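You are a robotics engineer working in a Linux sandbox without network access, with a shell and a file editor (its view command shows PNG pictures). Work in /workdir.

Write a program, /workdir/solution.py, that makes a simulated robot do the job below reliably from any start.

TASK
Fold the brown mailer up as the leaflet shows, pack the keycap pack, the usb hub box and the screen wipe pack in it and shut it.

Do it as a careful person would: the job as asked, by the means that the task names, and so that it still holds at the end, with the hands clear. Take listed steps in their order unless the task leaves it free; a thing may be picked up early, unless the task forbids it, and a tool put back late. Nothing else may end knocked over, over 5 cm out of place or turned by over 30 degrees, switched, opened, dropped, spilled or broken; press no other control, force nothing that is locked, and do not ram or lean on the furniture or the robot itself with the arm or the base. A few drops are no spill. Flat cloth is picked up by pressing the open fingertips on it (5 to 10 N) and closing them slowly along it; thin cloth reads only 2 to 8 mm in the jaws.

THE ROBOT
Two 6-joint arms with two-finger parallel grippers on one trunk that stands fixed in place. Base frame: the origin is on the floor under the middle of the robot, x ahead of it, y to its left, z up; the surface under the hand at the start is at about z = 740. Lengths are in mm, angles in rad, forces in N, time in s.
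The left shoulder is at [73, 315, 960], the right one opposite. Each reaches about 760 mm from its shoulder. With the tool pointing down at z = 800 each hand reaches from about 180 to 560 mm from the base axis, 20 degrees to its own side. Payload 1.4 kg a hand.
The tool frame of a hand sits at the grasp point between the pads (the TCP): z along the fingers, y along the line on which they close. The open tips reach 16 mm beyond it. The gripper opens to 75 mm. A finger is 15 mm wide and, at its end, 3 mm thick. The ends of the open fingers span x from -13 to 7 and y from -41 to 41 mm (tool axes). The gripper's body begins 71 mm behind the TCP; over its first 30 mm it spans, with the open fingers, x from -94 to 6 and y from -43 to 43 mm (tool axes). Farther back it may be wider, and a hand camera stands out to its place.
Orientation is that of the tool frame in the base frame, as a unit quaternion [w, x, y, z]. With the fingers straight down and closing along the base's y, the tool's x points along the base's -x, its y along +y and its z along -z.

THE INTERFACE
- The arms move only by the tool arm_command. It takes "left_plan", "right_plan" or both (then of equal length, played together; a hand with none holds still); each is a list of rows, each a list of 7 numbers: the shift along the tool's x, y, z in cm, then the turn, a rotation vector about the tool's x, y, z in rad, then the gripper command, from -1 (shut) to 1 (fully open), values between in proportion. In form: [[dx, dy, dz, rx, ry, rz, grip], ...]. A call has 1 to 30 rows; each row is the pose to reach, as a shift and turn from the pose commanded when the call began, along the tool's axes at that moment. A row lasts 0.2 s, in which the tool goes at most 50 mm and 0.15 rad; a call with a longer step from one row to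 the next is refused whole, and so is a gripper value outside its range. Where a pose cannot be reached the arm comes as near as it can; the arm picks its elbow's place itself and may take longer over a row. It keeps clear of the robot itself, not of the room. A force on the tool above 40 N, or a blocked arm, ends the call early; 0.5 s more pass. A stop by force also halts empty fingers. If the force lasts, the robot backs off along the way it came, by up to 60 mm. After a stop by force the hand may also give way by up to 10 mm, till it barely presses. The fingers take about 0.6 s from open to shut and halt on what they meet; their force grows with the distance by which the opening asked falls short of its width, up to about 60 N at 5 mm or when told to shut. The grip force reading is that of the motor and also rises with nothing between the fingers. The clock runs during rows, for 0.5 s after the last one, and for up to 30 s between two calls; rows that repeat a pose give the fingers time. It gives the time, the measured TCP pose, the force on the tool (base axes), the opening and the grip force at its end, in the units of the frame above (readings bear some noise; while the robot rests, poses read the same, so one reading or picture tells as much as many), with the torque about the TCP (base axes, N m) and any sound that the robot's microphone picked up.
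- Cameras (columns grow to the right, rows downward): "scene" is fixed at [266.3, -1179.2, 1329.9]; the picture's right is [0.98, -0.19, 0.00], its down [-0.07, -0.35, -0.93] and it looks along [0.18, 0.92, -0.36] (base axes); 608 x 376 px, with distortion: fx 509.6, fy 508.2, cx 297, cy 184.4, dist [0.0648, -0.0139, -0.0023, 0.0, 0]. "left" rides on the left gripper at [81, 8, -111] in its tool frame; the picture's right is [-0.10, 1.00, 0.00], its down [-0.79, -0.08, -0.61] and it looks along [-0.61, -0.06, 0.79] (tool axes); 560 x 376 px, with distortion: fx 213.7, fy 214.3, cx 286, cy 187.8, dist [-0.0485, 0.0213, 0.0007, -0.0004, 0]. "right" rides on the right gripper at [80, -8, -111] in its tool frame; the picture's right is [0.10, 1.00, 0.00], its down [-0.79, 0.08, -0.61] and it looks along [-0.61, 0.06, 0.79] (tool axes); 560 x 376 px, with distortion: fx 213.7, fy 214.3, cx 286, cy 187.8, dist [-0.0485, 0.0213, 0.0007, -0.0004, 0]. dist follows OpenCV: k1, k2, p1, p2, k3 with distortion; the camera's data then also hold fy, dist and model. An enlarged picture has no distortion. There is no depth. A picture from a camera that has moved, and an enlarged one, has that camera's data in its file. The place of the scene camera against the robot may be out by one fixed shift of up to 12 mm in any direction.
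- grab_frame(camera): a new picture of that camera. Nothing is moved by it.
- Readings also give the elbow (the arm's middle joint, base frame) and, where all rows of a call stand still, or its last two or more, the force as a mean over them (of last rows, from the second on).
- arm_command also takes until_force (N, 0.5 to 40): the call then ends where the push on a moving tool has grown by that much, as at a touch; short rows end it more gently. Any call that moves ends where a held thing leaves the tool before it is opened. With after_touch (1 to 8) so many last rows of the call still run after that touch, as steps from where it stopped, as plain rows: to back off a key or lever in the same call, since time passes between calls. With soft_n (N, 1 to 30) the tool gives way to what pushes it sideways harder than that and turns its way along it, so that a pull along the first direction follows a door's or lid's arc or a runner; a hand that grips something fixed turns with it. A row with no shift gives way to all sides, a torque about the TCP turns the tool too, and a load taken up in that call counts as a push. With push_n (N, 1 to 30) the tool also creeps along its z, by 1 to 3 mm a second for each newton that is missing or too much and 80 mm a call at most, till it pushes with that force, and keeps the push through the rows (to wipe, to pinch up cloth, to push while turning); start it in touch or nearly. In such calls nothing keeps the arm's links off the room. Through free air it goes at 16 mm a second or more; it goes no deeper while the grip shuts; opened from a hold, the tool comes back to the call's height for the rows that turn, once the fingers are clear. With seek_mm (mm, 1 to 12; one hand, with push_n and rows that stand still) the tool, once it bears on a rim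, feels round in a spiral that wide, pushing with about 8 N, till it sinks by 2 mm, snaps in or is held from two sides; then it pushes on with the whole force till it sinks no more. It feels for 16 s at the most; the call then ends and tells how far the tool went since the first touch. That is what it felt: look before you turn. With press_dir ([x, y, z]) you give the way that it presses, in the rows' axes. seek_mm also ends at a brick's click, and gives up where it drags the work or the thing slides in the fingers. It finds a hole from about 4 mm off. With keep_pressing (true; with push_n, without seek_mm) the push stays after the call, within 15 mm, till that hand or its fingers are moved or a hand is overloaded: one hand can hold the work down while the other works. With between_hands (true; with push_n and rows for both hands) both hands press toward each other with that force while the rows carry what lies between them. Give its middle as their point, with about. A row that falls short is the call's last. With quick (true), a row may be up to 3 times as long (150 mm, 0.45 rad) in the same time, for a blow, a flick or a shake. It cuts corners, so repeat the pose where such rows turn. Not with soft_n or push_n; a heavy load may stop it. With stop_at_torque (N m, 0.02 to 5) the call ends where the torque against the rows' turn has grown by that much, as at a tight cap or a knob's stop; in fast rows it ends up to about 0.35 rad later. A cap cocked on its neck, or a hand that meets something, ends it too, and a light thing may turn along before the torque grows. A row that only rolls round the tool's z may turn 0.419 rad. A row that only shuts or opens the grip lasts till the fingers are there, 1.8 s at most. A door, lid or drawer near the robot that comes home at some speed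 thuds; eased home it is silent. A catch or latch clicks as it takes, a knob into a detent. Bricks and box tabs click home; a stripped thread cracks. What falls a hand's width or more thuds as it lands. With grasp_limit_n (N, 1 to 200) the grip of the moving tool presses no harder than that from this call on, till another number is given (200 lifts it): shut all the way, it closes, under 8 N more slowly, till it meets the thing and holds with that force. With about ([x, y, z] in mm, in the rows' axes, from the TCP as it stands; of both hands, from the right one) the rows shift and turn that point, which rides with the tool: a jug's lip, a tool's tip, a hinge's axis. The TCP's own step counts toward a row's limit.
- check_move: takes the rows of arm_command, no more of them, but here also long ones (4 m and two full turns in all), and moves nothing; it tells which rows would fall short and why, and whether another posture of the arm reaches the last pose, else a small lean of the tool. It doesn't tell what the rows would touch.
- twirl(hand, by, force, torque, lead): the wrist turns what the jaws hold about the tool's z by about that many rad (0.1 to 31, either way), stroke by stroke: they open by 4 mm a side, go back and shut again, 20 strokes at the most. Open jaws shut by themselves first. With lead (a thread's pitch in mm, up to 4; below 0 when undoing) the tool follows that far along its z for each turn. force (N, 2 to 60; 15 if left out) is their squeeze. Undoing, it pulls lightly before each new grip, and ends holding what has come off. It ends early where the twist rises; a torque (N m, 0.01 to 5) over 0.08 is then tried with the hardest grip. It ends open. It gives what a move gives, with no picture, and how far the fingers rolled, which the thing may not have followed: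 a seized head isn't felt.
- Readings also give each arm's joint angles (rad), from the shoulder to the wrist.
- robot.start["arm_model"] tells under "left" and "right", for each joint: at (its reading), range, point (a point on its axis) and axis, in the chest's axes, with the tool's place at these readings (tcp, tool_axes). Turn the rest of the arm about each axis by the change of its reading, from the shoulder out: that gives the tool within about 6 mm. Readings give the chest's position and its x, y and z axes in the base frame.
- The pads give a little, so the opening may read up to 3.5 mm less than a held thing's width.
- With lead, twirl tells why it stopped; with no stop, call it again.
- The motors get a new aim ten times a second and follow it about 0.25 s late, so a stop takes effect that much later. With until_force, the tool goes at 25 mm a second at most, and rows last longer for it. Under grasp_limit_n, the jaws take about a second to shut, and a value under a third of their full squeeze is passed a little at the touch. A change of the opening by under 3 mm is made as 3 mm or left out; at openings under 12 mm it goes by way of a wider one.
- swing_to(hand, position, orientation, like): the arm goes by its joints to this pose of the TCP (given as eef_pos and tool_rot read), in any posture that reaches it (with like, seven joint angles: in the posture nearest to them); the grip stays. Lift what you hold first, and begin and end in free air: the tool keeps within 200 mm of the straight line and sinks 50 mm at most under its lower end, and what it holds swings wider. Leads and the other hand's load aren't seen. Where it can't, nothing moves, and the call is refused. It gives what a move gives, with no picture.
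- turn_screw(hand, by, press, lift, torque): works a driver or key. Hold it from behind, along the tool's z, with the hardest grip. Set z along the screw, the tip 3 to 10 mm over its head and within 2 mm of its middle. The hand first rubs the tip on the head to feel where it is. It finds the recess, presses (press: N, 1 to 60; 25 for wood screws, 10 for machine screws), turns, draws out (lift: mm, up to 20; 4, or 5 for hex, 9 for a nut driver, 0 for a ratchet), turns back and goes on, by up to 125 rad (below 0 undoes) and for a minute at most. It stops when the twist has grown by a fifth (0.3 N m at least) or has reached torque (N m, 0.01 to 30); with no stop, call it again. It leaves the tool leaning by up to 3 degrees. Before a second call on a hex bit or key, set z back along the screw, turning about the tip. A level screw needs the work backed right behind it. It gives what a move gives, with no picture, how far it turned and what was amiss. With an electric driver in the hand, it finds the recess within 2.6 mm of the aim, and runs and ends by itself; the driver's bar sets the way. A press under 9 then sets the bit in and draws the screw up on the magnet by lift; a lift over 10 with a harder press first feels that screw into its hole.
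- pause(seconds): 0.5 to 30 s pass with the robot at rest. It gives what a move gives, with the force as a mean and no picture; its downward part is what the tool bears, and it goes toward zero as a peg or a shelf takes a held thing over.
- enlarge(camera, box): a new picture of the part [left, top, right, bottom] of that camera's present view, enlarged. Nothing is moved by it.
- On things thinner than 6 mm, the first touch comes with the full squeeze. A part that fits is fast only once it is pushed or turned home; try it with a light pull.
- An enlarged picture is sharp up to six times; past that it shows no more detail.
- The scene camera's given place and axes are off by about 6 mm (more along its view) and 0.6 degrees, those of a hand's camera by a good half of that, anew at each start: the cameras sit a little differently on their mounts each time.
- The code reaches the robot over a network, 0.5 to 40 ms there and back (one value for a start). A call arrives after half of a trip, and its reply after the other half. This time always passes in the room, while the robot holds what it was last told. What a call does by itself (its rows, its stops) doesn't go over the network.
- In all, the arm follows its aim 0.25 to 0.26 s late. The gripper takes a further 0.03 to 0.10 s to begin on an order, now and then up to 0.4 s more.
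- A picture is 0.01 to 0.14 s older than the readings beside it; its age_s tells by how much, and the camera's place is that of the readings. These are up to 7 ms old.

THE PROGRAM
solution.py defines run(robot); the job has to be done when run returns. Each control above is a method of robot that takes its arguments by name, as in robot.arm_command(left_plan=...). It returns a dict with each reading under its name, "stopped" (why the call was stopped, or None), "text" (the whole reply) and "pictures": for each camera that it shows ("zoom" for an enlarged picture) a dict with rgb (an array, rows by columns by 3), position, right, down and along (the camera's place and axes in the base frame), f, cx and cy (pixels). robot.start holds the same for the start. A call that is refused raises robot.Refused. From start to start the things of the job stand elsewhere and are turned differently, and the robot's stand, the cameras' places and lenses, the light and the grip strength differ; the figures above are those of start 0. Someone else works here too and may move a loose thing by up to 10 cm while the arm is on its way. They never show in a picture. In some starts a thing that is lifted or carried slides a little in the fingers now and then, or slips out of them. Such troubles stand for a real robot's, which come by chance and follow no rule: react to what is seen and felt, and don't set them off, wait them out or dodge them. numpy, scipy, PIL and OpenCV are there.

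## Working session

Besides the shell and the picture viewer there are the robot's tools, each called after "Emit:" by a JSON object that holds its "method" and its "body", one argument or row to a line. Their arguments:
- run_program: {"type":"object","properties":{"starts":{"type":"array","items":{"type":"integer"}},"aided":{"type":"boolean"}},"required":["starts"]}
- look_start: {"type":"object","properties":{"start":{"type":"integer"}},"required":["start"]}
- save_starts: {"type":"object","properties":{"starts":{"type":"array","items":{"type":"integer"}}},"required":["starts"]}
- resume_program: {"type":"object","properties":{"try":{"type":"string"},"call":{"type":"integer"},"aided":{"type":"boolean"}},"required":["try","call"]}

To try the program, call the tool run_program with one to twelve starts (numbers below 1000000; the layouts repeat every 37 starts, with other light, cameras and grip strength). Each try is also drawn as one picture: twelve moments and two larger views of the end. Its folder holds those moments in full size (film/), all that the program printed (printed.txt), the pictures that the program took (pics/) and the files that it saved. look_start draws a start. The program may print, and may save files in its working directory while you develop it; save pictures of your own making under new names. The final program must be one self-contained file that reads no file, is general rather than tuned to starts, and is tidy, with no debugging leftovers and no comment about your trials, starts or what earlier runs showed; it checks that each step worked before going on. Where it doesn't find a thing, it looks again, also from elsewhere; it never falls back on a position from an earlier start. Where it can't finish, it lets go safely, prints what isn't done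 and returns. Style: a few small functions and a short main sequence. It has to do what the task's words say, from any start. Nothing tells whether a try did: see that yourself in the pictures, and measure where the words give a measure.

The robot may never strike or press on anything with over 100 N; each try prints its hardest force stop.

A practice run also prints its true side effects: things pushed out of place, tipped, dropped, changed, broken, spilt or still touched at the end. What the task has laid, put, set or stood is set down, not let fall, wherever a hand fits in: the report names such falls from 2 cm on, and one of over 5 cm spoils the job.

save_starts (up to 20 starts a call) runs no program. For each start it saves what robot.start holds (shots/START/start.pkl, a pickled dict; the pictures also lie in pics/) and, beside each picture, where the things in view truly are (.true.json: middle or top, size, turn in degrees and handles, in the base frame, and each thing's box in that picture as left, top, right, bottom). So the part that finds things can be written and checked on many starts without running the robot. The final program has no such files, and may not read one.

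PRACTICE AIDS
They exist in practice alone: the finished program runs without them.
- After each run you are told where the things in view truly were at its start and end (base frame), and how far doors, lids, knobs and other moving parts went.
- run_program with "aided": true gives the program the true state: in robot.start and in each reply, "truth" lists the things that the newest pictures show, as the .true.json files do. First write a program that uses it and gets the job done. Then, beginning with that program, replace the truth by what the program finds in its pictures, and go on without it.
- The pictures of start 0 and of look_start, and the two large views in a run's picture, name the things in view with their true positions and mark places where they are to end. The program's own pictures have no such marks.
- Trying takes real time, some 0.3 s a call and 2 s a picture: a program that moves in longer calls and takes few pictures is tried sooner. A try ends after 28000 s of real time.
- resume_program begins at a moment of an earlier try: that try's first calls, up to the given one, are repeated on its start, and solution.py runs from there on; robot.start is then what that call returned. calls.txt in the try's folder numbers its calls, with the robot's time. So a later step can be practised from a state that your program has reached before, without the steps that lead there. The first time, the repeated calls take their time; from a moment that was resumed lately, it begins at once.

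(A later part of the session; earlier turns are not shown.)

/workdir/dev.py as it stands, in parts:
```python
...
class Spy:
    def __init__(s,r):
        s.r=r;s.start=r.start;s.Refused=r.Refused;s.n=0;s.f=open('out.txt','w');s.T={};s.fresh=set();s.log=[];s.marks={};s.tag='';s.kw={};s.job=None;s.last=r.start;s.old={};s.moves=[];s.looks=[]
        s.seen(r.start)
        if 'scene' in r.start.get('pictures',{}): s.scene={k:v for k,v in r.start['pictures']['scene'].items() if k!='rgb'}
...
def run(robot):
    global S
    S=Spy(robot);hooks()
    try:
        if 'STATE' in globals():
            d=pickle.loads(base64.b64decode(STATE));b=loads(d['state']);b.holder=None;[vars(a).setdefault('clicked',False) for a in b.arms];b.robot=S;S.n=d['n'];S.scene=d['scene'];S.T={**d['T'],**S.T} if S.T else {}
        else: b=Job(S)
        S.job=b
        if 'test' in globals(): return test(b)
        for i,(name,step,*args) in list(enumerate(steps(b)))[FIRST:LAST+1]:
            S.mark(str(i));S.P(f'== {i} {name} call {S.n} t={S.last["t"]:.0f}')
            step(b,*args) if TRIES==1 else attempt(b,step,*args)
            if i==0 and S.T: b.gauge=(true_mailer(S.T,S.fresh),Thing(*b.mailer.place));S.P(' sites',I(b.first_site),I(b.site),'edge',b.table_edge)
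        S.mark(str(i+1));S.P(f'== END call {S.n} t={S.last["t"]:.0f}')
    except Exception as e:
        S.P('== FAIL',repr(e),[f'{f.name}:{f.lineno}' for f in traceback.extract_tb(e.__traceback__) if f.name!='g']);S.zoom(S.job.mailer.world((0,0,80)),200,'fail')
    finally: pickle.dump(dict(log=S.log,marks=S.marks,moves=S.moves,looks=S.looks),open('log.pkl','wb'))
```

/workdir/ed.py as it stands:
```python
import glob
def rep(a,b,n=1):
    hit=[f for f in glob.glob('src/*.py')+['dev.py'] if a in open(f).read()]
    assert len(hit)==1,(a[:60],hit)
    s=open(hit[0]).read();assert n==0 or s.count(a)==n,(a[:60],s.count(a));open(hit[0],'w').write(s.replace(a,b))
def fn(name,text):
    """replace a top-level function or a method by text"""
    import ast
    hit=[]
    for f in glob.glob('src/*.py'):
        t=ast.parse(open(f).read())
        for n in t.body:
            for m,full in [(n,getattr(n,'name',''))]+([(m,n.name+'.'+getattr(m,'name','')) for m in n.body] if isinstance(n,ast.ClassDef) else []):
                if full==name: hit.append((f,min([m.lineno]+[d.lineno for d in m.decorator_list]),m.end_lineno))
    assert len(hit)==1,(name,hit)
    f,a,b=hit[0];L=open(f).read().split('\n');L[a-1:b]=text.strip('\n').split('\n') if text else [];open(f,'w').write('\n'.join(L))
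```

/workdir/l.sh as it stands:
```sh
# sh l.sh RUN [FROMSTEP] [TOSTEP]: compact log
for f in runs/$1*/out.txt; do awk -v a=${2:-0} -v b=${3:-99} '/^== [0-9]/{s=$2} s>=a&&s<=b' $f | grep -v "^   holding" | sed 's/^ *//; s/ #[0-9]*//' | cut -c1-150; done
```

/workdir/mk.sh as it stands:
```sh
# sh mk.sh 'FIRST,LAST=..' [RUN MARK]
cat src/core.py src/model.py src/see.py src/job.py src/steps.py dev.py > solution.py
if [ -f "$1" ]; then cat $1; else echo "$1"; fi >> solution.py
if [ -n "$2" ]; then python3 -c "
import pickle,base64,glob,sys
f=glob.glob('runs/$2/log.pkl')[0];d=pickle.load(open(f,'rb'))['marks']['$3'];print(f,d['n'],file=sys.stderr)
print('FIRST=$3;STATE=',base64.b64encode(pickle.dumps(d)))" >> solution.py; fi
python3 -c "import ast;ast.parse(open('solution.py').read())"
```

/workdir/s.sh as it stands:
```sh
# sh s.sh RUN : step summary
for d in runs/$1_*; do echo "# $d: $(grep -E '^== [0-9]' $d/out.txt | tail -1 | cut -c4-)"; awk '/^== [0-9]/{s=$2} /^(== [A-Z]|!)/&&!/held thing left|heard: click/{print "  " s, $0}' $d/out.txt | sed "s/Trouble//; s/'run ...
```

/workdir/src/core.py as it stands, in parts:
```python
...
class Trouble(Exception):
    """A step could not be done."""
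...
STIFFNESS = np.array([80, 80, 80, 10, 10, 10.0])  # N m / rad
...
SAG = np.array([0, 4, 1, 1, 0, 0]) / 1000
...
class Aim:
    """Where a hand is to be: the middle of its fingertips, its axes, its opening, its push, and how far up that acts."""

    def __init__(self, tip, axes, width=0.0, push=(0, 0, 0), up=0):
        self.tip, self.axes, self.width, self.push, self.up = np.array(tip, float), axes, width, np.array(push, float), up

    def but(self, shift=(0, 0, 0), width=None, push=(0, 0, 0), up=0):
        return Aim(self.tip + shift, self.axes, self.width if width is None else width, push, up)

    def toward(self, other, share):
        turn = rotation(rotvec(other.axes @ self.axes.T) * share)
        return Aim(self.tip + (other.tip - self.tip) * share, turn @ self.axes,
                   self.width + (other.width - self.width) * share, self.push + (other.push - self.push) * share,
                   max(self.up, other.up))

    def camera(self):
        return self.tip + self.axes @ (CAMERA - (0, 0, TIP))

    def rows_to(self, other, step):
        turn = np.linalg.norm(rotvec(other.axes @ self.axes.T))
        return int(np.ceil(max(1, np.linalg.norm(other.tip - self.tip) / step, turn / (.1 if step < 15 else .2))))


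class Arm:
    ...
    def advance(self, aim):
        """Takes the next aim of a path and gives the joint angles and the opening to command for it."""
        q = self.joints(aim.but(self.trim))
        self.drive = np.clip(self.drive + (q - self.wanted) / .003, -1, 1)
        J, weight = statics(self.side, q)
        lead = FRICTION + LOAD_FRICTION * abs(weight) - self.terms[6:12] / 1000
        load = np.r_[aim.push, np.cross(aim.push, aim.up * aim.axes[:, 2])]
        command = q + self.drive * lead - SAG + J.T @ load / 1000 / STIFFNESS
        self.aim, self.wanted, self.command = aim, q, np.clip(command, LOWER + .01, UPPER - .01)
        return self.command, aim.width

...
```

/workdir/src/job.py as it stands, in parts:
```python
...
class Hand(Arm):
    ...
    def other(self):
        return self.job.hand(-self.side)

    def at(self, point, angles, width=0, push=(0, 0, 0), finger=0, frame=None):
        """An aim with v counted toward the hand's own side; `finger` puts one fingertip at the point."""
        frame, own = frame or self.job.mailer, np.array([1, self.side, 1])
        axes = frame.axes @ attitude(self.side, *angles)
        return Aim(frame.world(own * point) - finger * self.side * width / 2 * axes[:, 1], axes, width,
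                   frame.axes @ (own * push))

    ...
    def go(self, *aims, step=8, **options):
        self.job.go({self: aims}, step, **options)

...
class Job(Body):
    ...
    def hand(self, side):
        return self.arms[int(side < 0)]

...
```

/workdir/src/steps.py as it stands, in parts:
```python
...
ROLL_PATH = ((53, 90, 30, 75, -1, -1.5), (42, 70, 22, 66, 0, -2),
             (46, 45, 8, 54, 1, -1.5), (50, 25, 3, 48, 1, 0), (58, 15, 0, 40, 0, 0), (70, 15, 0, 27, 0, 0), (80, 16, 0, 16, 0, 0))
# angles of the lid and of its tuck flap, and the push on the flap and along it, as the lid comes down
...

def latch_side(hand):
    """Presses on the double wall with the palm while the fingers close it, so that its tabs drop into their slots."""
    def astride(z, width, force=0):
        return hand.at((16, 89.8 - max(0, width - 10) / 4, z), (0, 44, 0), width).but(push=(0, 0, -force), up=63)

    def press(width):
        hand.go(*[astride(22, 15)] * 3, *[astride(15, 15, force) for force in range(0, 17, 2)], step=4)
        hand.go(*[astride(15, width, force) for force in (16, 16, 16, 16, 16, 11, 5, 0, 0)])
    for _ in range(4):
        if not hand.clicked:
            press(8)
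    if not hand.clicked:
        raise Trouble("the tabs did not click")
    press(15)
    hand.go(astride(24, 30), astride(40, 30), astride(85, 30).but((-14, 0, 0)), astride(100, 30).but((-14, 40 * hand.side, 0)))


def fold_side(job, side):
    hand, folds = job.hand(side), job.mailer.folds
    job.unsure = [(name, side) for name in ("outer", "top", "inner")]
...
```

```bash
cd /workdir && for s in 38 43 52 3 20 4; do echo "# $s"; sh l.sh 086_start$s 9 10 | grep -E "^(look|roll_side|press|! [0-9]+ heard)" | awk '/^look/{l=$0;next} {if(l){print l;l=""};print}' | sed -E 's/a=0.[0-9]+ //; s/ M\[[^]]*\]//; s/[lr][fb]e=[0-9()]+ ?//g' | cut -c1-120; done
```

```text
# 38
look r [387 2 -1] err[-3.3 3.8 -0.2] F=91(90) B=80(84) Lid=3(-1)
roll_side L[-62 50 40]e[-7 1 -3]w3 R[-4 -117 80]e[-6 -5 -5]w74 B=83 ri=12 ro=90 rt=18
roll_side L[-62 50 41]e[-7 1 -2]w3 R[13 -88 21]e[2 0 5]w16 B=84 ri=100 ro=89 rt=73
press L[-63 50 38]e[-9 1 -5]w3f24 R[14 -89 14]e[-2 -1 -1]w15f23 lo=0.3 ri=106.7 ro=89.7 rt=69.7
press L[-63 50 38]e[-9 1 -5]w3 R[18 -91 18]e[2 -1 3]w8.8 ri=109.3 ro=90.1 rt=70.8
! 350 heard: click, click
press L[-63 50 39]e[-9 1 -4]w3 R[16 -89 13]e[0 0 -2]w15f19 B=88 ri=90.6 ro=89.6 rt=89.8
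press R[19 -91 16]e[3 -1 1]w9.2 ri=89.7 ro=90.3 rt=90.8
press R[15 -90 13]e[-1 -2 -2]w14f18 ri=89.1 ro=89.6 rt=91.3
press R[19 -89 17]e[3 -1 2]w14 rt=90.2
look l [391 -4 0] err[-0.9 -0.5 0.1] F=89(90) B=88(88) Lid=-2(-1) lo=24(0)
roll_side L[-7 121 73]e[-9 8 -12]w74 li=11 lo=90 lt=18
roll_side L[9 88 16]e[-2 0 0]w17 R[-63 -48 41]e[-6 1 -2]w3f24 li=100 lo=89 lt=72
press L[5 87 10]e[-11 -1 -5]w15f21 R[-64 -48 41]e[-6 1 -2]w3 li=103.6 lo=89.5 lt=71.0 ri=89.2 ro=89.6 rt=90.2
press L[9 92 14]e[-7 2 -1]w8.8 li=105.9 lo=90.1 lt=74.4
! 389 heard: click, click
press L[13 88 10]e[-3 -1 -5]w15f16 B=89 li=98.4 lo=89.6 lt=80.8
press L[16 92 14]e[0 2 -1]w9.2 li=96.0 lo=90.1 lt=84.4
press L[13 89 10]e[-3 1 -5]w15f16 R[-64 -48 41]e[-7 1 -2]w3 li=94.7 lo=89.6 lt=84.6
press L[17 91 14]e[1 3 -1]w15 R[-64 -47 41]e[-7 1 -2]w3 li=93.7 lt=85.6
# 43
look r [404 -3 -1] err[-5.5 -0.9 -0.6] F=90(90) B=84(85) Lid=2(-1)
roll_side R[0 -118 81]e[-2 -6 -4]w75 ri=11 ro=90 rt=14
roll_side L[-63 53 42]e[0 -1 -1]w2f24 R[15 -89 21]e[4 -1 5]w15 ri=101 rt=72
press L[-62 54 42]e[2 0 -1]w2f24 R[17 -91 16]e[1 -2 1]w15f22 lo=0.3 ri=102.1 ro=89.5 rt=71.8
press L[-62 54 42]e[2 0 -1]w2 R[18 -92 17]e[2 -2 2]w9.0 ri=109.8 ro=90.1 rt=70.3
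press L[-62 54 42]e[1 0 -1]w2 R[20 -91 16]e[4 -3 1]w15f19 ri=102.1 ro=89.5 rt=71.8
press L[-61 54 42]e[2 0 -1]w2 R[21 -92 17]e[5 -2 2]w8.7 ri=108.3 ro=90.0
! 383 heard: click, click
press R[19 -92 14]e[3 -3 -1]w15f19 B=88 ri=89.9 rt=90.5
press R[21 -92 15]e[5 -2 0]w8.7 ri=89.6 ro=90.2 rt=90.8
press R[17 -94 14]e[1 -6 -1]w15f20 ri=89.7 ro=89.8 rt=90.7
press R[18 -93 15]e[2 -4 0]w15 ro=89.9
look l [390 5 1] err[-8.4 0.7 -0.4] F=90(91) B=89(88) Lid=-1(-1) lo=23(0)
roll_side L[-4 121 79]e[-6 8 -6]w75 li=11 lo=90 lt=15
roll_side L[12 88 17]e[1 0 1]w16 R[-51 -56 42]e[-1 0 -1]w2f22 li=103 lt=71
press L[17 88 15]e[1 -1 0]w17f19 R[-51 -56 41]e[-1 0 -2]w2 li=100.5 lo=89.4 lt=72.6 ri=89.6 ro=89.6 rt=89.8
press L[18 90 17]e[2 0 2]w9.0 li=108.8 lo=90.3 lt=71.3
press L[17 89 15]e[1 1 0]w15f19 li=108.7 lo=89.9 lt=69.8
press L[18 91 16]e[2 1 1]w9.3 li=103.6 lo=89.8 lt=76.7
! 424 heard: click, click
press L[17 90 12]e[1 2 -3]w14f18 B=89 li=88.8 lo=89.6 lt=91.6
press L[18 91 14]e[2 1 -1]w9.0 li=88.6 lo=90.4 lt=91.9
press L[15 91 12]e[-1 3 -3]w15f17 li=88.7 lo=89.6 lt=91.4
press L[18 90 15]e[2 1 0]w15 li=88.8 lt=90.5
# 52
look r [386 0 -1] err[-0.8 1. 0.1] F=90(91) B=83(84) Lid=1(-0)
roll_side R[0 -119 81]e[-2 -7 -4]w75 ri=12 ro=90 rt=17
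roll_side L[-51 55 41]e[1 3 -2]w3f19 R[17 -90 21]e[6 -2 5]w16 ri=100 ro=89 rt=73
press L[-52 53 41]e[0 2 -2]w3f19 R[18 -92 15]e[2 -3 0]w14f21 lo=0.2 ri=104.6 ro=89.7 rt=70.5
press L[-52 53 41]e[0 2 -2]w3 R[19 -92 16]e[3 -3 1]w8.9 ri=110.0 ro=90.3 rt=70.0
press R[20 -93 15]e[4 -4 0]w15f18 ri=108.9 ro=89.9 rt=69.7
press L[-53 53 41]e[0 1 -2]w3 R[21 -93 16]e[5 -3 1]w8.8 ri=109.2 ro=90.2 rt=70.9
! 338 heard: click, click
press L[-52 53 41]e[0 1 -2]w3 R[19 -93 13]e[3 -4 -2]w15f18 B=88 ri=91.5 ro=90.3 rt=88.9
press L[-53 53 41]e[0 1 -2]w3 R[20 -93 13]e[4 -3 -2]w9.3 ri=89.2 ro=90.1 rt=91.3
press L[-52 53 41]e[0 1 -2]w3 R[18 -93 13]e[2 -4 -2]w14f19 ri=89.1 ro=90.4 rt=90.7
press R[19 -92 13]e[3 -4 -2]w14
look l [390 3 1] err[ 1.6 -0.4 0.7] F=91(91) B=88(88) Lid=-1(-0) lo=16(0)
roll_side L[-2 120 82]e[-4 8 -4]w75 R[-56 -53 44]e[1 2 1]w3 lo=90 lt=14
roll_side L[14 89 19]e[3 1 3]w15 R[-55 -53 44]e[2 2 1]w3f26 li=103 lt=70
press L[16 90 16]e[0 1 1]w15f24 R[-55 -53 43]e[2 2 0]w3 li=103.7 lo=90.3 lt=70.3 ri=89.0 ro=89.6 rt=90.3
press L[17 91 15]e[1 2 0]w9.0 li=104.9 lo=90.0 lt=75.4
! 377 heard: click, click
press L[15 91 13]e[-1 2 -2]w15f19 B=89 li=90.0 lo=90.2 lt=90.4
press L[17 91 14]e[1 1 -1]w9.4 li=89.5 lo=90.4 lt=91.0
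press L[14 93 13]e[-2 4 -2]w14f21 R[-55 -52 44]e[2 2 1]w3 lo=90.0 lt=90.9
press L[15 92 13]e[-1 3 -2]w15f8 R[-55 -52 43]e[2 2 0]w3
# 3
look r [391 0 0] err[-0.7 0.4 -0.2] F=91(90) B=83(84) Lid=1(-1)
roll_side R[0 -118 81]e[-2 -6 -4]w75 ri=12 ro=90 rt=16
roll_side L[-57 54 41]e[-1 1 -2]w3 R[16 -89 21]e[5 -1 5]w17 ri=98 rt=74
press L[-58 54 41]e[-1 2 -2]w3f21 R[17 -90 15]e[1 -1 0]w15f20 lo=0.2 ri=103.0 ro=89.5 rt=71.3
press L[-57 54 41]e[-1 2 -2]w3 R[20 -92 17]e[4 -2 2]w8.8 ri=110.0 ro=90.3 rt=70.0
press L[-58 54 41]e[-1 2 -2]w3 R[20 -90 15]e[4 -2 0]w15f17 ri=103.4 ro=89.5 rt=71.1
press L[-57 54 41]e[-1 2 -2]w3 R[22 -93 17]e[6 -3 2]w9.1 ri=106.5 ro=89.8 rt=73.7
! 316 heard: click, click
press R[17 -93 12]e[1 -4 -3]w15f19 B=88 ri=89.7 ro=89.7 rt=90.7
press R[19 -93 14]e[3 -3 -1]w8.8 ri=89.4 ro=90.4 rt=91.1
press R[18 -92 12]e[2 -4 -3]w15f17 ri=89.2 ro=89.6 rt=91.2
press R[19 -92 14]e[3 -3 -1]w15 ro=89.7 rt=91.1
look l [388 -2 0] err[-1.5 -1.9 0.3] F=90(90) B=89(88) Lid=-2(-1) lo=23(22)
roll_side L[2 117 82]e[0 4 -4]w75 li=11 lo=90 lt=17
roll_side L[12 88 17]e[1 0 1]w15 R[-55 -50 41]e[-1 0 -2]w3f20 li=102 lt=72
press L[11 87 15]e[-5 -2 0]w16f27 R[-55 -51 41]e[-1 -1 -2]w3 li=101.8 lo=89.6 lt=71.9 ri=89.3 ro=89.6 rt=90.1
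press L[13 90 16]e[-3 1 1]w8.8 li=106.0 lo=90.2 lt=74.2
! 355 heard: click, click
press L[16 89 14]e[0 0 -1]w15f20 B=89 li=89.1 lo=89.6 lt=91.1
press L[17 90 15]e[1 0 0]w9.1 F=91 li=88.8 lo=90.2 lt=91.6
press L[16 90 14]e[0 1 -1]w14f20 F=90 li=88.9 lo=89.6
press L[18 91 15]e[2 2 0]w14
look r [387 2 -1] err[-3.3 3.8 -0.2] F=91(90) B=80(84) Lid=3(-1)
roll_side L[-62 50 40]e[-7 1 -3]w3 R[-4 -117 80]e[-6 -5 -5]w74 B=83 ri=12 ro=90 rt=18
roll_side L[-62 50 41]e[-7 1 -2]w3 R[13 -88 21]e[2 0 5]w16 B=84 ri=100 ro=89 rt=73
press L[-63 50 38]e[-9 1 -5]w3f24 R[14 -89 14]e[-2 -1 -1]w15f23 lo=0.3 ri=106.7 ro=89.7 rt=69.7
press L[-63 50 38]e[-9 1 -5]w3 R[18 -91 18]e[2 -1 3]w8.8 ri=109.3 ro=90.1 rt=70.8
! 350 heard: click, click
press L[-63 50 39]e[-9 1 -4]w3 R[16 -89 13]e[0 0 -2]w15f19 B=88 ri=90.6 ro=89.6 rt=89.8
press R[19 -91 16]e[3 -1 1]w9.2 ri=89.7 ro=90.3 rt=90.8
press R[15 -90 13]e[-1 -2 -2]w14f18 ri=89.1 ro=89.6 rt=91.3
press R[19 -89 17]e[3 -1 2]w14 rt=90.2
look l [391 -4 0] err[-0.9 -0.5 0.1] F=89(90) B=88(88) Lid=-2(-1) lo=24(0)
roll_side L[-7 121 73]e[-9 8 -12]w74 li=11 lo=90 lt=18
roll_side L[9 88 16]e[-2 0 0]w17 R[-63 -48 41]e[-6 1 -2]w3f24 li=100 lo=89 lt=72
press L[5 87 10]e[-11 -1 -5]w15f21 R[-64 -48 41]e[-6 1 -2]w3 li=103.6 lo=89.5 lt=71.0 ri=89.2 ro=89.6 rt=90.2
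press L[9 92 14]e[-7 2 -1]w8.8 li=105.9 lo=90.1 lt=74.4
! 389 heard: click, click
press L[13 88 10]e[-3 -1 -5]w15f16 B=89 li=98.4 lo=89.6 lt=80.8
press L[16 92 14]e[0 2 -1]w9.2 li=96.0 lo=90.1 lt=84.4
press L[13 89 10]e[-3 1 -5]w15f16 R[-64 -48 41]e[-7 1 -2]w3 li=94.7 lo=89.6 lt=84.6
press L[17 91 14]e[1 3 -1]w15 R[-64 -47 41]e[-7 1 -2]w3 li=93.7 lt=85.6
# 20
look r [391 2 0] err[-1.9 3.2 -0.4] F=91(91) B=83(85) Lid=2(-1)
roll_side R[-2 -116 82]e[-4 -4 -3]w74 B=84 ri=12 ro=90 rt=17
roll_side R[12 -88 20]e[1 0 4]w16 B=85 ri=99 rt=73
press L[-58 49 42]e[-1 0 -1]w3 R[13 -92 15]e[-3 -4 0]w15f24 lo=0.1 ri=105.8 ro=89.7 rt=70.5
press R[14 -91 16]e[-2 -1 1]w9.9 ri=109.9 ro=90.4 rt=68.7
press L[-59 49 42]e[-1 0 -1]w3 R[20 -90 16]e[4 -1 1]w15f17 ri=102.2 ro=89.6 rt=71.6
press L[-58 49 42]e[-1 0 -1]w3 R[21 -92 17]e[5 -2 2]w9.0 ri=109.0 ro=90.1 rt=71.1
! 326 heard: click, click
press R[19 -92 14]e[3 -4 -1]w15f17 B=88 ri=95.6 ro=89.7 rt=84.8
press R[19 -92 14]e[3 -2 -1]w9.2 ri=92.1 ro=90.0 rt=88.3
press R[18 -92 13]e[2 -4 -2]w14f17
press R[18 -90 14]e[2 -1 -1]w14 ri=92.0 ro=90.3 rt=88.4
look l [389 1 1] err[-1.7 1.1 0.3] F=90(90) B=88(88) Lid=-0(-1) lo=23(0)
roll_side L[-1 118 81]e[-3 6 -4]w74 li=12 lo=90 lt=16
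roll_side L[16 90 22]e[5 2 6]w14 R[-56 -53 42]e[0 -1 -1]w3f25 li=103 lt=70
press L[17 91 15]e[1 2 0]w13f20 R[-56 -53 42]e[0 -1 -1]w3 li=105.9 lo=90.1 lt=69.6 ri=91.6 ro=89.6 rt=87.7
press L[18 93 17]e[2 3 2]w8.8 R[-56 -53 42]e[0 0 -1]w3 li=107.4 lo=90.3 lt=72.8
! 365 heard: click, click
press L[17 90 13]e[1 2 -2]w15f16 B=89 li=95.2 lo=89.6 lt=84.1
press L[19 93 15]e[3 3 0]w9.2 F=91 li=93.7 lo=90.1 lt=86.8
press L[16 94 12]e[0 5 -3]w14f19 R[-56 -52 42]e[0 0 -1]w3 li=88.2 lo=89.6 lt=92.2
press L[17 94 13]e[1 5 -2]w14
# 4
look r [393 1 0] err[-0.1 0.7 -0.7] F=89(90) B=84(85) Lid=1(-1)
roll_side R[-2 -116 80]e[-4 -4 -6]w75 ri=12 ro=90 rt=20
roll_side R[14 -89 21]e[3 -1 5]w17 ri=95 rt=75
press R[15 -90 14]e[-1 -1 -1]w16f20 lo=0.0 ri=101.4 ro=90.0 rt=71.6
press R[17 -93 16]e[1 -3 1]w9.0 ri=109.2 ro=90.3 rt=70.8
! 339 heard: click, click
press R[16 -93 12]e[0 -4 -3]w15f18 B=88 ri=88.8 ro=89.6 rt=91.6
press R[17 -93 14]e[1 -3 -1]w9.2 ri=88.6 ro=90.3 rt=91.9
press R[17 -91 12]e[1 -2 -3]w14f17 ri=88.2 ro=89.6 rt=91.5
press R[18 -91 13]e[2 -3 -2]w14 ro=89.7
look l [389 -2 0] err[-1.5 -1.2 -0. ] F=89(90) B=89(88) Lid=-1(-1) lo=23(0)
roll_side L[-2 118 81]e[-4 6 -4]w74 li=12 lo=90 lt=15
roll_side L[15 87 22]e[4 -1 6]w18 li=94 lt=76
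press L[15 89 14]e[-1 1 -1]w16f17 R[-56 -51 42]e[0 -1 -1]w2 F=91 li=100.3 lo=89.6 lt=72.6 ri=88.1 ro=89.6 rt=91.2
press L[17 91 17]e[1 2 2]w9.2 li=107.2 lo=90.1 lt=72.9
! 377 heard: click, click
press L[19 91 13]e[3 2 -2]w15f16 B=89 li=96.3 lo=89.6 lt=83.0
press L[20 91 15]e[4 2 0]w9.0 li=94.0 lo=90.3 lt=86.4
press L[18 92 12]e[2 3 -3]w15f17 R[-55 -51 42]e[0 -1 -1]w2 li=90.8 lo=89.6 lt=89.6
press L[18 92 14]e[2 3 -1]w15 li=90.5 lo=89.7 lt=89.9
look r [404 -3 -1] err[-5.5 -0.9 -0.6] F=90(90) B=84(85) Lid=2(-1)
roll_side R[0 -118 81]e[-2 -6 -4]w75 ri=11 ro=90 rt=14
roll_side L[-63 53 42]e[0 -1 -1]w2f24 R[15 -89 21]e[4 -1 5]w15 ri=101 rt=72
press L[-62 54 42]e[2 0 -1]w2f24 R[17 -91 16]e[1 -2 1]w15f22 lo=0.3 ri=102.1 ro=89.5 rt=71.8
press L[-62 54 42]e[2 0 -1]w2 R[18 -92 17]e[2 -2 2]w9.0 ri=109.8 ro=90.1 rt=70.3
press L[-62 54 42]e[1 0 -1]w2 R[20 -91 16]e[4 -3 1]w15f19 ri=102.1 ro=89.5 rt=71.8
press L[-61 54 42]e[2 0 -1]w2 R[21 -92 17]e[5 -2 2]w8.7 ri=108.3 ro=90.0
! 383 heard: click, click
press R[19 -92 14]e[3 -3 -1]w15f19 B=88 ri=89.9 rt=90.5
press R[21 -92 15]e[5 -2 0]w8.7 ri=89.6 ro=90.2 rt=90.8
press R[17 -94 14]e[1 -6 -1]w15f20 ri=89.7 ro=89.8 rt=90.7
press R[18 -93 15]e[2 -4 0]w15 ro=89.9
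look l [390 5 1] err[-8.4 0.7 -0.4] F=90(91) B=89(88) Lid=-1(-1) lo=23(0)
roll_side L[-4 121 79]e[-6 8 -6]w75 li=11 lo=90 lt=15
roll_side L[12 88 17]e[1 0 1]w16 R[-51 -56 42]e[-1 0 -1]w2f22 li=103 lt=71
press L[17 88 15]e[1 -1 0]w17f19 R[-51 -56 41]e[-1 0 -2]w2 li=100.5 lo=89.4 lt=72.6 ri=89.6 ro=89.6 rt=89.8
press L[18 90 17]e[2 0 2]w9.0 li=108.8 lo=90.3 lt=71.3
press L[17 89 15]e[1 1 0]w15f19 li=108.7 lo=89.9 lt=69.8
press L[18 91 16]e[2 1 1]w9.3 li=103.6 lo=89.8 lt=76.7
! 424 heard: click, click
press L[17 90 12]e[1 2 -3]w14f18 B=89 li=88.8 lo=89.6 lt=91.6
press L[18 91 14]e[2 1 -1]w9.0 li=88.6 lo=90.4 lt=91.9
press L[15 91 12]e[-1 3 -3]w15f17 li=88.7 lo=89.6 lt=91.4
press L[18 90 15]e[2 1 0]w15 li=88.8 lt=90.5
```

```bash
cd /workdir; python3 - <<'E'
import pickle
d=pickle.load(open('runs/086_start7/log.pkl','rb'))
for e in d['log'][-22:]: print(e['n'],e['cam'],e['tag'],end='; ')
E
```

```text
290 right ; 302 right ; 319 scene fail; 328 left ; 330 right ; 332 left ; 341 right ; 353 right ; 357 scene fail; 366 left ; 368 right ; 370 left ; 379 right ; 391 right ; 403 scene fail; 412 left ; 414 right ; 416 left ; 425 right ; 437 right ; 441 scene fail; 449 scene fail; 
```

```bash
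cd /workdir && cat > l.sh <<'E'
# sh l.sh RUN [FROMSTEP] [TOSTEP]: compact log
if [ -d runs/$1 ]; then F=runs/$1/out.txt; else F=$(ls runs/$1*/out.txt); fi
for f in $F; do awk -v a=${2:-0} -v b=${3:-99} '/^== [0-9]/{s=$2} s>=a&&s<=b' $f | grep -v "^   holding" | sed 's/^ *//; s/ #[0-9]*//' | cut -c1-150; done
E
for s in 38 43 52 3 20 27 4 7; do echo "$s: $(sh l.sh 086_start$s 6 8 | grep -oE ' B=[0-9()]+' | tr -d '\n')"; done; sh l.sh 086_start43 15 15 | tail -12 | cut -c1-120;  sh l.sh 086_start43 4 4 | grep -E "^(pry|push_b|fold_b|wait|look|==)" | cut -c1-120 | sed -n '4,22p'
```

```text
38:  B=33(31) B=139 B=142 B=85 B=85(84) B=84(84) B=82(81) B=68 B=71(68) B=71(68) B=69(69) B=69(69)
43:  B=35(34) B=32(34) B=34(34) B=139 B=143 B=145 B=85 B=83(83) B=83(82) B=81(81) B=68 B=67(68) B=67(68) B=69(70) B=70(70)
52:  B=31(32) B=30 B=28(30) B=28(30) B=139 B=143 B=85 B=84(84) B=84(84) B=82(80) B=68 B=72(68) B=72(68) B=71(69) B=70 B=70(70)
3:  B=32(31) B=32(31) B=139 B=142 B=143 B=85 B=83(83) B=83(83) B=82(81) B=71 B=73(71) B=74(71) B=73(72) B=70 B=71(70)
20:  B=33(31) B=33(31) B=139 B=143 B=144 B=84 B=83(83) B=83(83) B=81(81) B=69 B=69(69) B=70(69) B=69(70) B=71 B=70(71)
27:  B=32(31) B=32(31) B=34(32) B=139 B=142 B=143 B=85 B=84(83) B=83(83) B=80(80) B=70 B=71(70) B=71(70) B=72(71) B=70 B=70(70)
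4:  B=33(31) B=34(31) B=139 B=143 B=144 B=85 B=84(84) B=83(84) B=82(81) B=69 B=71(69) B=71(69) B=71(70) B=69 B=70(69)
7:  B=31(31) B=32(32) B=139 B=142 B=84 B=85(84) B=84(84) B=83(82) B=68 B=69(68) B=69(68) B=70(69) B=68 B=68(68)
== 15 shut the lid call 620 t=1150
look 0 [404 -2 2] a=0.94 err[-5.1 -1.1 0.8] F=88(91) B=90(91) Lid=-11(-12) T=62(61)
look l [402 0 1] a=0.94 err[-7.8 0.7 -0.2] Lid=-11(-12) T=62(61)
lower_lid L[84 12 218]e[-1 -3 -3]w46 R[-5 -94 67]e[1 0 -3]w0 M[8 -1 0]
lower_lid L[-35 14 82]e[0 -1 -1]w46 R[-5 -93 67]e[1 0 -3]w0 B=91 Lid=63 T=118
lower_lid L[-36 12 75]e[9 -3 1]w49 F=90 Lid=83 T=96
lower_lid L[-45 17 97]e[0 2 -2]w49
shut L[-34 16 65]e[-4 1 -4]w20f8 F=89 Lid=92 T=88
wait L[-34 16 65]e[-4 1 -4]w20 M[9 -1 0] key[8 49 12]4/0
shut L[-33 15 106]e[-3 0 -3]w20 key[9 50 12]4/0
look 0 [404 1 3] a=0.92 err[-6.4 1.1 1.5] F=89(89) B=90(91) Lid=101(91) T=90(88)
== END call 654 t=1209
look l [389 134 4] a=0.98 err[-2.8 0.7 -1.1]
pry L[195 91 27]e[-1 1 -4]w65 R[-1 -37 6]e[1 1 0]w0 M[3 -1 1]
pry L[195 91 7]e[0 1 1]w65 R[-1 -37 6]e[1 2 0]w0
pry L[185 86 7]e[-1 0 2]w65
pry L[184 86 7]e[-3 -1 1]w65
pry L[91 84 74]e[-45 -3 -36]w65 B=8 Lid=-2
wait L[90 84 74]e[-45 -3 -36]w65
pry L[184 90 75]e[-2 -3 1]w65 R[0 -37 6]e[1 2 0]w0
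look l [390 134 4] a=0.96 err[-1.6 1.1 -0.9] B=6(8)
push_back L[213 96 52]e[-1 1 -4]w69 R[-2 -37 6]e[1 2 0]w0 M[2 -1 1]
push_back L[46 96 130]e[-17 1 -12]w69 B=14
fold_back L[56 94 138]e[-7 0 -4]w69
wait
fold_back L[186 101 109]e[-2 1 -1]w69 Lid=-1
look l [389 134 4] a=0.97 err[-2.2 1.3 -1. ] B=13(14) Lid=-0(-1)
== RETRY Trouble('the back crease stays at 13 degrees') ['raise_back:1012', 'overfold:936']
look 0 [391 131 5] a=0.95 err[ 1.9 -2.7 0.2] B=14(14)
look 0 [392 131 5] a=0.95 err[ 1.9 -2.9 0.2] B=14(14)
look l [388 133 4] a=0.97 err[-1.2 -0.6 -0.6] B=13(14)
```

```bash
cd /workdir && cat > e.py <<'E'
from ed import *
fn('latch_side','''def latch_side(hand):
    """Pushes the inner wall home with one fingertip and presses on it with the palm, so that its tabs drop into their slots."""
    def astride(z, outward=0.0, down=0.0):
        aim = hand.at((16, 85, z), (0, 44, -4), 18, (0, outward, -down), -1)
        aim.twist = np.cross((0, 0, -down), 63 * aim.axes[:, 2])
        return aim

    def press(outward):
        hand.go(astride(22), *[astride(22, outward * share) for share in (.3, .6, 1, 1)],
                *[astride(15, outward, down) for down in (*range(0, 19, 2), 18, 18)], step=4)
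        hand.go(*[astride(15, outward * share, 18) for share in np.linspace(1, 0, 8)], *[astride(15, 0, down) for down in (12, 6, 0)])
    for outward in (4, 6, 8):
        if not hand.clicked:
            press(outward)
    if not hand.clicked:
        raise Trouble("the tabs did not click")
    press(0)
    hand.go(*[hand.at(point, (0, 44, 0), 30) for point in ((16, 87, 24), (16, 85, 40), (2, 85, 85), (2, 125, 100))])
''')
rep('''    """Where a hand is to be: the middle of its fingertips, its axes, its opening, its push, and how far up that acts."""

    def __init__(self, tip, axes, width=0.0, push=(0, 0, 0), up=0):
        self.tip, self.axes, self.width, self.push, self.up = np.array(tip, float), axes, width, np.array(push, float), up

    def but(self, shift=(0, 0, 0), width=None, push=(0, 0, 0), up=0):
        return Aim(self.tip + shift, self.axes, self.width if width is None else width, push, up)
''','''    """Where a hand is to be: the middle of its fingertips, its axes, its opening, and the force and torque it exerts."""

    def __init__(self, tip, axes, width=0.0, push=(0, 0, 0), twist=(0, 0, 0)):
        self.axes, self.width = axes, width
        self.tip, self.push, self.twist = np.array([tip, push, twist], float)

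    def but(self, shift=(0, 0, 0), width=None, push=(0, 0, 0)):
        return Aim(self.tip + shift, self.axes, self.width if width is None else width, push)
''')
rep("                   max(self.up, other.up))","                   self.twist + (other.twist - self.twist) * share)")
rep('''        load = np.r_[aim.push, np.cross(aim.push, aim.up * aim.axes[:, 2])]
        command = q + self.drive * lead - SAG + J.T @ load / 1000 / STIFFNESS''','''        command = q + self.drive * lead - SAG + J.T @ np.r_[aim.push, aim.twist] / 1000 / STIFFNESS''')
rep("(70, 15, 0, 27, 0, 0), (80, 16, 0, 16, 0, 0))","(70, 15, 0, 27, 0, 0), (78, 16, 0, 18, 0, 0))")
E
python3 e.py && grep -n "\.up\b\|up=" src/*.py dev.py dry.py; python3 dry.py '[0]' 9 10 q | tail -5; sh mk.sh "LAST=10;TRIES=1;FINE=('press',)" 086_start7 9
```

```text
start 0runs/086_start7/log.pkl 268
```

Emit:
{"method": "resume_program", "body": {
  "try": "086_start7",
  "call": 268,
  "aided": true
}}

```text
start 7: the program ran to its end; ended at 517 s after 1 calls; force stops 0; side effects: none; picture: runs/087_start7/film.png
truly, at the start (base frame, mm): brown mailer middle [435.0, 86.0, 741.0], turned -71.0 degrees; keycap pack middle [426.0, 543.0, 749.0], turned 11.0 degrees; brown mailer inside top [439.0, 87.0, 743.0], turned -71.0 degrees; usb hub box middle [528.0, 454.0, 749.0], turned 16.0 degrees; screen wipe pack middle [348.0, -188.0, 748.0], turned 2.0 degrees; brown mailer front wall middle [353.0, 57.0, 741.0], turned to 0.0 degrees (shut 90.0, open 0.0); brown mailer right front ear middle [391.0, -51.0, 741.0], turned to -0.0 degrees (shut 90.0, open 0.0); brown mailer left front ear middle [316.0, 166.0, 741.0], turned to -0.0 degrees (shut 90.0, open 0.0); brown mailer right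 outer wall middle [476.0, -32.0, 741.0], turned to -0.0 degrees (shut 90.0, open 0.0); brown mailer right wall top middle [488.0, -65.0, 741.0], turned to 0.0 degrees (shut 90.0, open 0.0); brown mailer left outer wall middle [395.0, 204.0, 741.0], turned to -0.0 degrees (shut 90.0, open 0.0); brown mailer right inner wall middle [499.0, -97.0, 741.0], turned to 0.0 degrees (shut 90.0, open 0.0); brown mailer left wall top middle [383.0, 237.0, 741.0], turned to 0.0 degrees (shut 90.0, open 0.0); brown mailer back wall middle [519.0, 115.0, 741.0], turned to -0.0 degrees (shut 90.0, open 0.0); brown mailer left inner wall middle [372.0, 270.0, 741.0], turned to 0.0 degrees (shut 90.0, open 0.0); brown mailer right back ear middle [555.0, 6.0, 741.0], turned to 0.0 degrees (shut 90.0, open 0.0)
truly, at the end (base frame, mm): brown mailer middle [385.0, -6.0, 741.0], turned -88.0 degrees; keycap pack middle [426.0, 543.0, 749.0], turned 11.0 degrees; brown mailer inside top [389.0, -6.0, 743.0], turned -88.0 degrees; usb hub box middle [528.0, 454.0, 749.0], turned 16.0 degrees; screen wipe pack middle [357.0, -369.0, 748.0], turned 0.0 degrees; brown mailer left front ear middle [347.0, 84.0, 774.0], turned to 85.6 degrees (shut 90.0, open 0.0); brown mailer front wall middle [325.0, -9.0, 773.0], turned to 84.2 degrees (shut 90.0, open 0.0); brown mailer left back ear middle [426.0, 87.0, 779.0], turned to 85.5 degrees (shut 90.0, open 0.0); brown mailer left outer wall middle [380.0, 119.0, 742.0], turned to 0.1 degrees (shut 90.0, open 0.0); brown mailer left lid wing middle [474.0, 102.0, 854.0], turned to 1.2 degrees (shut 90.0, open 0.0); brown mailer back wall middle [453.0, -4.0, 771.0], turned to 68.2 degrees (shut 90.0, open 0.0); brown mailer lid middle [478.0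, -3.0, 853.0], turned to 7.7 degrees (shut 90.0, open 0.0); brown mailer left wall top middle [379.0, 153.0, 742.0], turned to 0.1 degrees (shut 90.0, open 0.0); brown mailer right front ear middle [354.0, -100.0, 774.0], turned to 84.6 degrees (shut 90.0, open 0.0); brown mailer right lid wing middle [482.0, -108.0, 854.0], turned to -0.0 degrees (shut 90.0, open 0.0); brown mailer left inner wall middle [378.0, 188.0, 742.0], turned to -0.0 degrees (shut 90.0, open 0.0)
truly, parts that move: brown mailer front wall turns from 90 (shut) to 0 (open) degrees: 0 at the start, 0 to 140.8 on the way, 84.2 at the end; brown mailer right front ear turns from 90 (shut) to 0 (open) degrees: -0 at the start, -12.3 to 141.9 on the way, 84.6 at the end; brown mailer left front ear turns from 90 (shut) to 0 (open) degrees: -0 at the start, -12.3 to 144.3 on the way, 85.6 at the end; brown mailer right outer wall turns from 90 (shut) to 0 (open) degrees: -0 at the start, -0 to 3 on the way, 0.3 at the end; brown mailer right wall top turns from 90 (shut) to 0 (open) degrees: 0 at the start, -0.3 to 0.1 on the way, -0.3 at the end; brown mailer left outer wall turns from 90 (shut) to 0 (open) degrees: -0 at the start, -0 to 2.9 on the way, 0.1 at the end; brown mailer right inner wall turns from 90 (shut) to 0 (open) degrees: 0 at the start, 0 to 0.3 on the way, 0.3 at the end; brown mailer left wall top turns from 90 (shut) to 0 (open) degrees: 0 at the start, 0 to 0.1 on the way, 0.1 at the end
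```

```bash
cd /workdir && sh s.sh 087; sh l.sh 087 9 9 | sed -n '/^roll_side/,$p' | sed -E 's/L\[[^]]*\]e\[[^]]*\]w[0-9]+(f[0-9]+)? ?//' | grep -v '^\. *$' | cut -c1-100 | head -70
```

```text
# runs/087_start7: 9 roll the side walls in call 268 t=517
 1   9 FAIL TypeError(unsupported format string passed to function.__format__) [run:1492, fold_side:1190, holding_front:1070, look:661, _looked:1449]
```

```bash
cd /workdir && sed -i "s/\[vars(a).setdefault('clicked',False) for a in b.arms\]/[vars(a.aim).setdefault('twist',np.zeros(3)) for a in b.arms]/; s/s.moves=\[\];s.looks=\[\]/s.moves=[];s.looks=[];s.agree=0/" dev.py && sh mk.sh "LAST=10;TRIES=1;FINE=('press',)" 086_start7 9
```

```text
runs/086_start7/log.pkl 268
```

Emit:
{"method": "resume_program", "body": {
  "try": "086_start7",
  "call": 268,
  "aided": true
}}

```text
start 7: the program ran to its end; ended at 677 s after 138 calls; force stops 0; side effects: parcel front is still touched; parcel right inner is still touched; parcel right roll is still touched; picture: runs/088_start7/film.png
truly, at the start (base frame, mm): brown mailer middle [435.0, 86.0, 741.0], turned -71.0 degrees; keycap pack middle [426.0, 543.0, 749.0], turned 11.0 degrees; brown mailer inside top [439.0, 87.0, 743.0], turned -71.0 degrees; usb hub box middle [528.0, 454.0, 749.0], turned 16.0 degrees; screen wipe pack middle [348.0, -188.0, 748.0], turned 2.0 degrees; brown mailer front wall middle [353.0, 57.0, 741.0], turned to 0.0 degrees (shut 90.0, open 0.0); brown mailer right front ear middle [391.0, -51.0, 741.0], turned to -0.0 degrees (shut 90.0, open 0.0); brown mailer left front ear middle [316.0, 166.0, 741.0], turned to -0.0 degrees (shut 90.0, open 0.0); brown mailer right outer wall middle [476.0, -32.0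, 741.0], turned to -0.0 degrees (shut 90.0, open 0.0); brown mailer right wall top middle [488.0, -65.0, 741.0], turned to 0.0 degrees (shut 90.0, open 0.0); brown mailer left outer wall middle [395.0, 204.0, 741.0], turned to -0.0 degrees (shut 90.0, open 0.0); brown mailer right inner wall middle [499.0, -97.0, 741.0], turned to 0.0 degrees (shut 90.0, open 0.0); brown mailer left wall top middle [383.0, 237.0, 741.0], turned to 0.0 degrees (shut 90.0, open 0.0); brown mailer back wall middle [519.0, 115.0, 741.0], turned to -0.0 degrees (shut 90.0, open 0.0); brown mailer left inner wall middle [372.0, 270.0, 741.0], turned to 0.0 degrees (shut 90.0, open 0.0); brown mailer right back ear middle [555.0, 6.0, 741.0], turned to 0.0 degrees (shut 90.0, open 0.0)
truly, at the end (base frame, mm): brown mailer middle [386.0, -13.0, 741.0], turned -88.0 degrees; keycap pack middle [426.0, 543.0, 749.0], turned 11.0 degrees; brown mailer inside top [390.0, -12.0, 743.0], turned -88.0 degrees; usb hub box middle [528.0, 454.0, 749.0], turned 16.0 degrees; screen wipe pack middle [357.0, -369.0, 748.0], turned 0.0 degrees; brown mailer right outer wall middle [389.0, -106.0, 773.0], turned to 89.7 degrees (shut 90.0, open 0.0); brown mailer right inner wall middle [389.0, -98.0, 776.0], turned to 106.8 degrees (shut 90.0, open 0.0); brown mailer right back ear middle [424.0, -102.0, 774.0], turned to 89.5 degrees (shut 90.0, open 0.0); brown mailer right front ear middle [358.0, -103.0, 771.0], turned to 89.5 degrees (shut 90.0, open 0.0); brown mailer right wall top middle [389.0, -103.0, 806.0], turned to 69.6 degrees (shut 90.0, open 0.0); brown mailer left front ear middle [353.0, 78.0, 771.0], turned to 85.5 degrees (shut 90.0, open 0.0); brown mailer front wall middle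 [331.0, -14.0, 773.0], turned to 91.2 degrees (shut 90.0, open 0.0); brown mailer left back ear middle [419.0, 80.0, 774.0], turned to 85.4 degrees (shut 90.0, open 0.0); brown mailer left outer wall middle [383.0, 112.0, 742.0], turned to 0.6 degrees (shut 90.0, open 0.0); brown mailer back wall middle [447.0, -11.0, 773.0], turned to 83.2 degrees (shut 90.0, open 0.0); brown mailer right lid wing middle [461.0, -116.0, 859.0], turned to -1.4 degrees (shut 90.0, open 0.0)
truly, parts that move: brown mailer front wall turns from 90 (shut) to 0 (open) degrees: 0 at the start, 0 to 91.5 on the way, 91.2 at the end; brown mailer right front ear turns from 90 (shut) to 0 (open) degrees: -0 at the start, -0 to 90 on the way, 89.5 at the end; brown mailer left front ear turns from 90 (shut) to 0 (open) degrees: -0 at the start, -0 to 85.6 on the way, 85.5 at the end; brown mailer right outer wall turns from 90 (shut) to 0 (open) degrees: -0 at the start, -0 to 90.4 on the way, 89.7 at the end; brown mailer right wall top turns from 90 (shut) to 0 (open) degrees: 0 at the start, -0.3 to 74.8 on the way, 69.6 at the end; brown mailer left outer wall turns from 90 (shut) to 0 (open) degrees: -0 at the start, -0 to 0.6 on the way, 0.6 at the end; brown mailer right inner wall turns from 90 (shut) to 0 (open) degrees: 0 at the start, 0 to 106.8 on the way, 106.8 at the end; brown mailer left wall top turns from 90 (shut) to 0 (open) degrees: 0 at the start, 0 to 0 on the way, 0 at the end
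```

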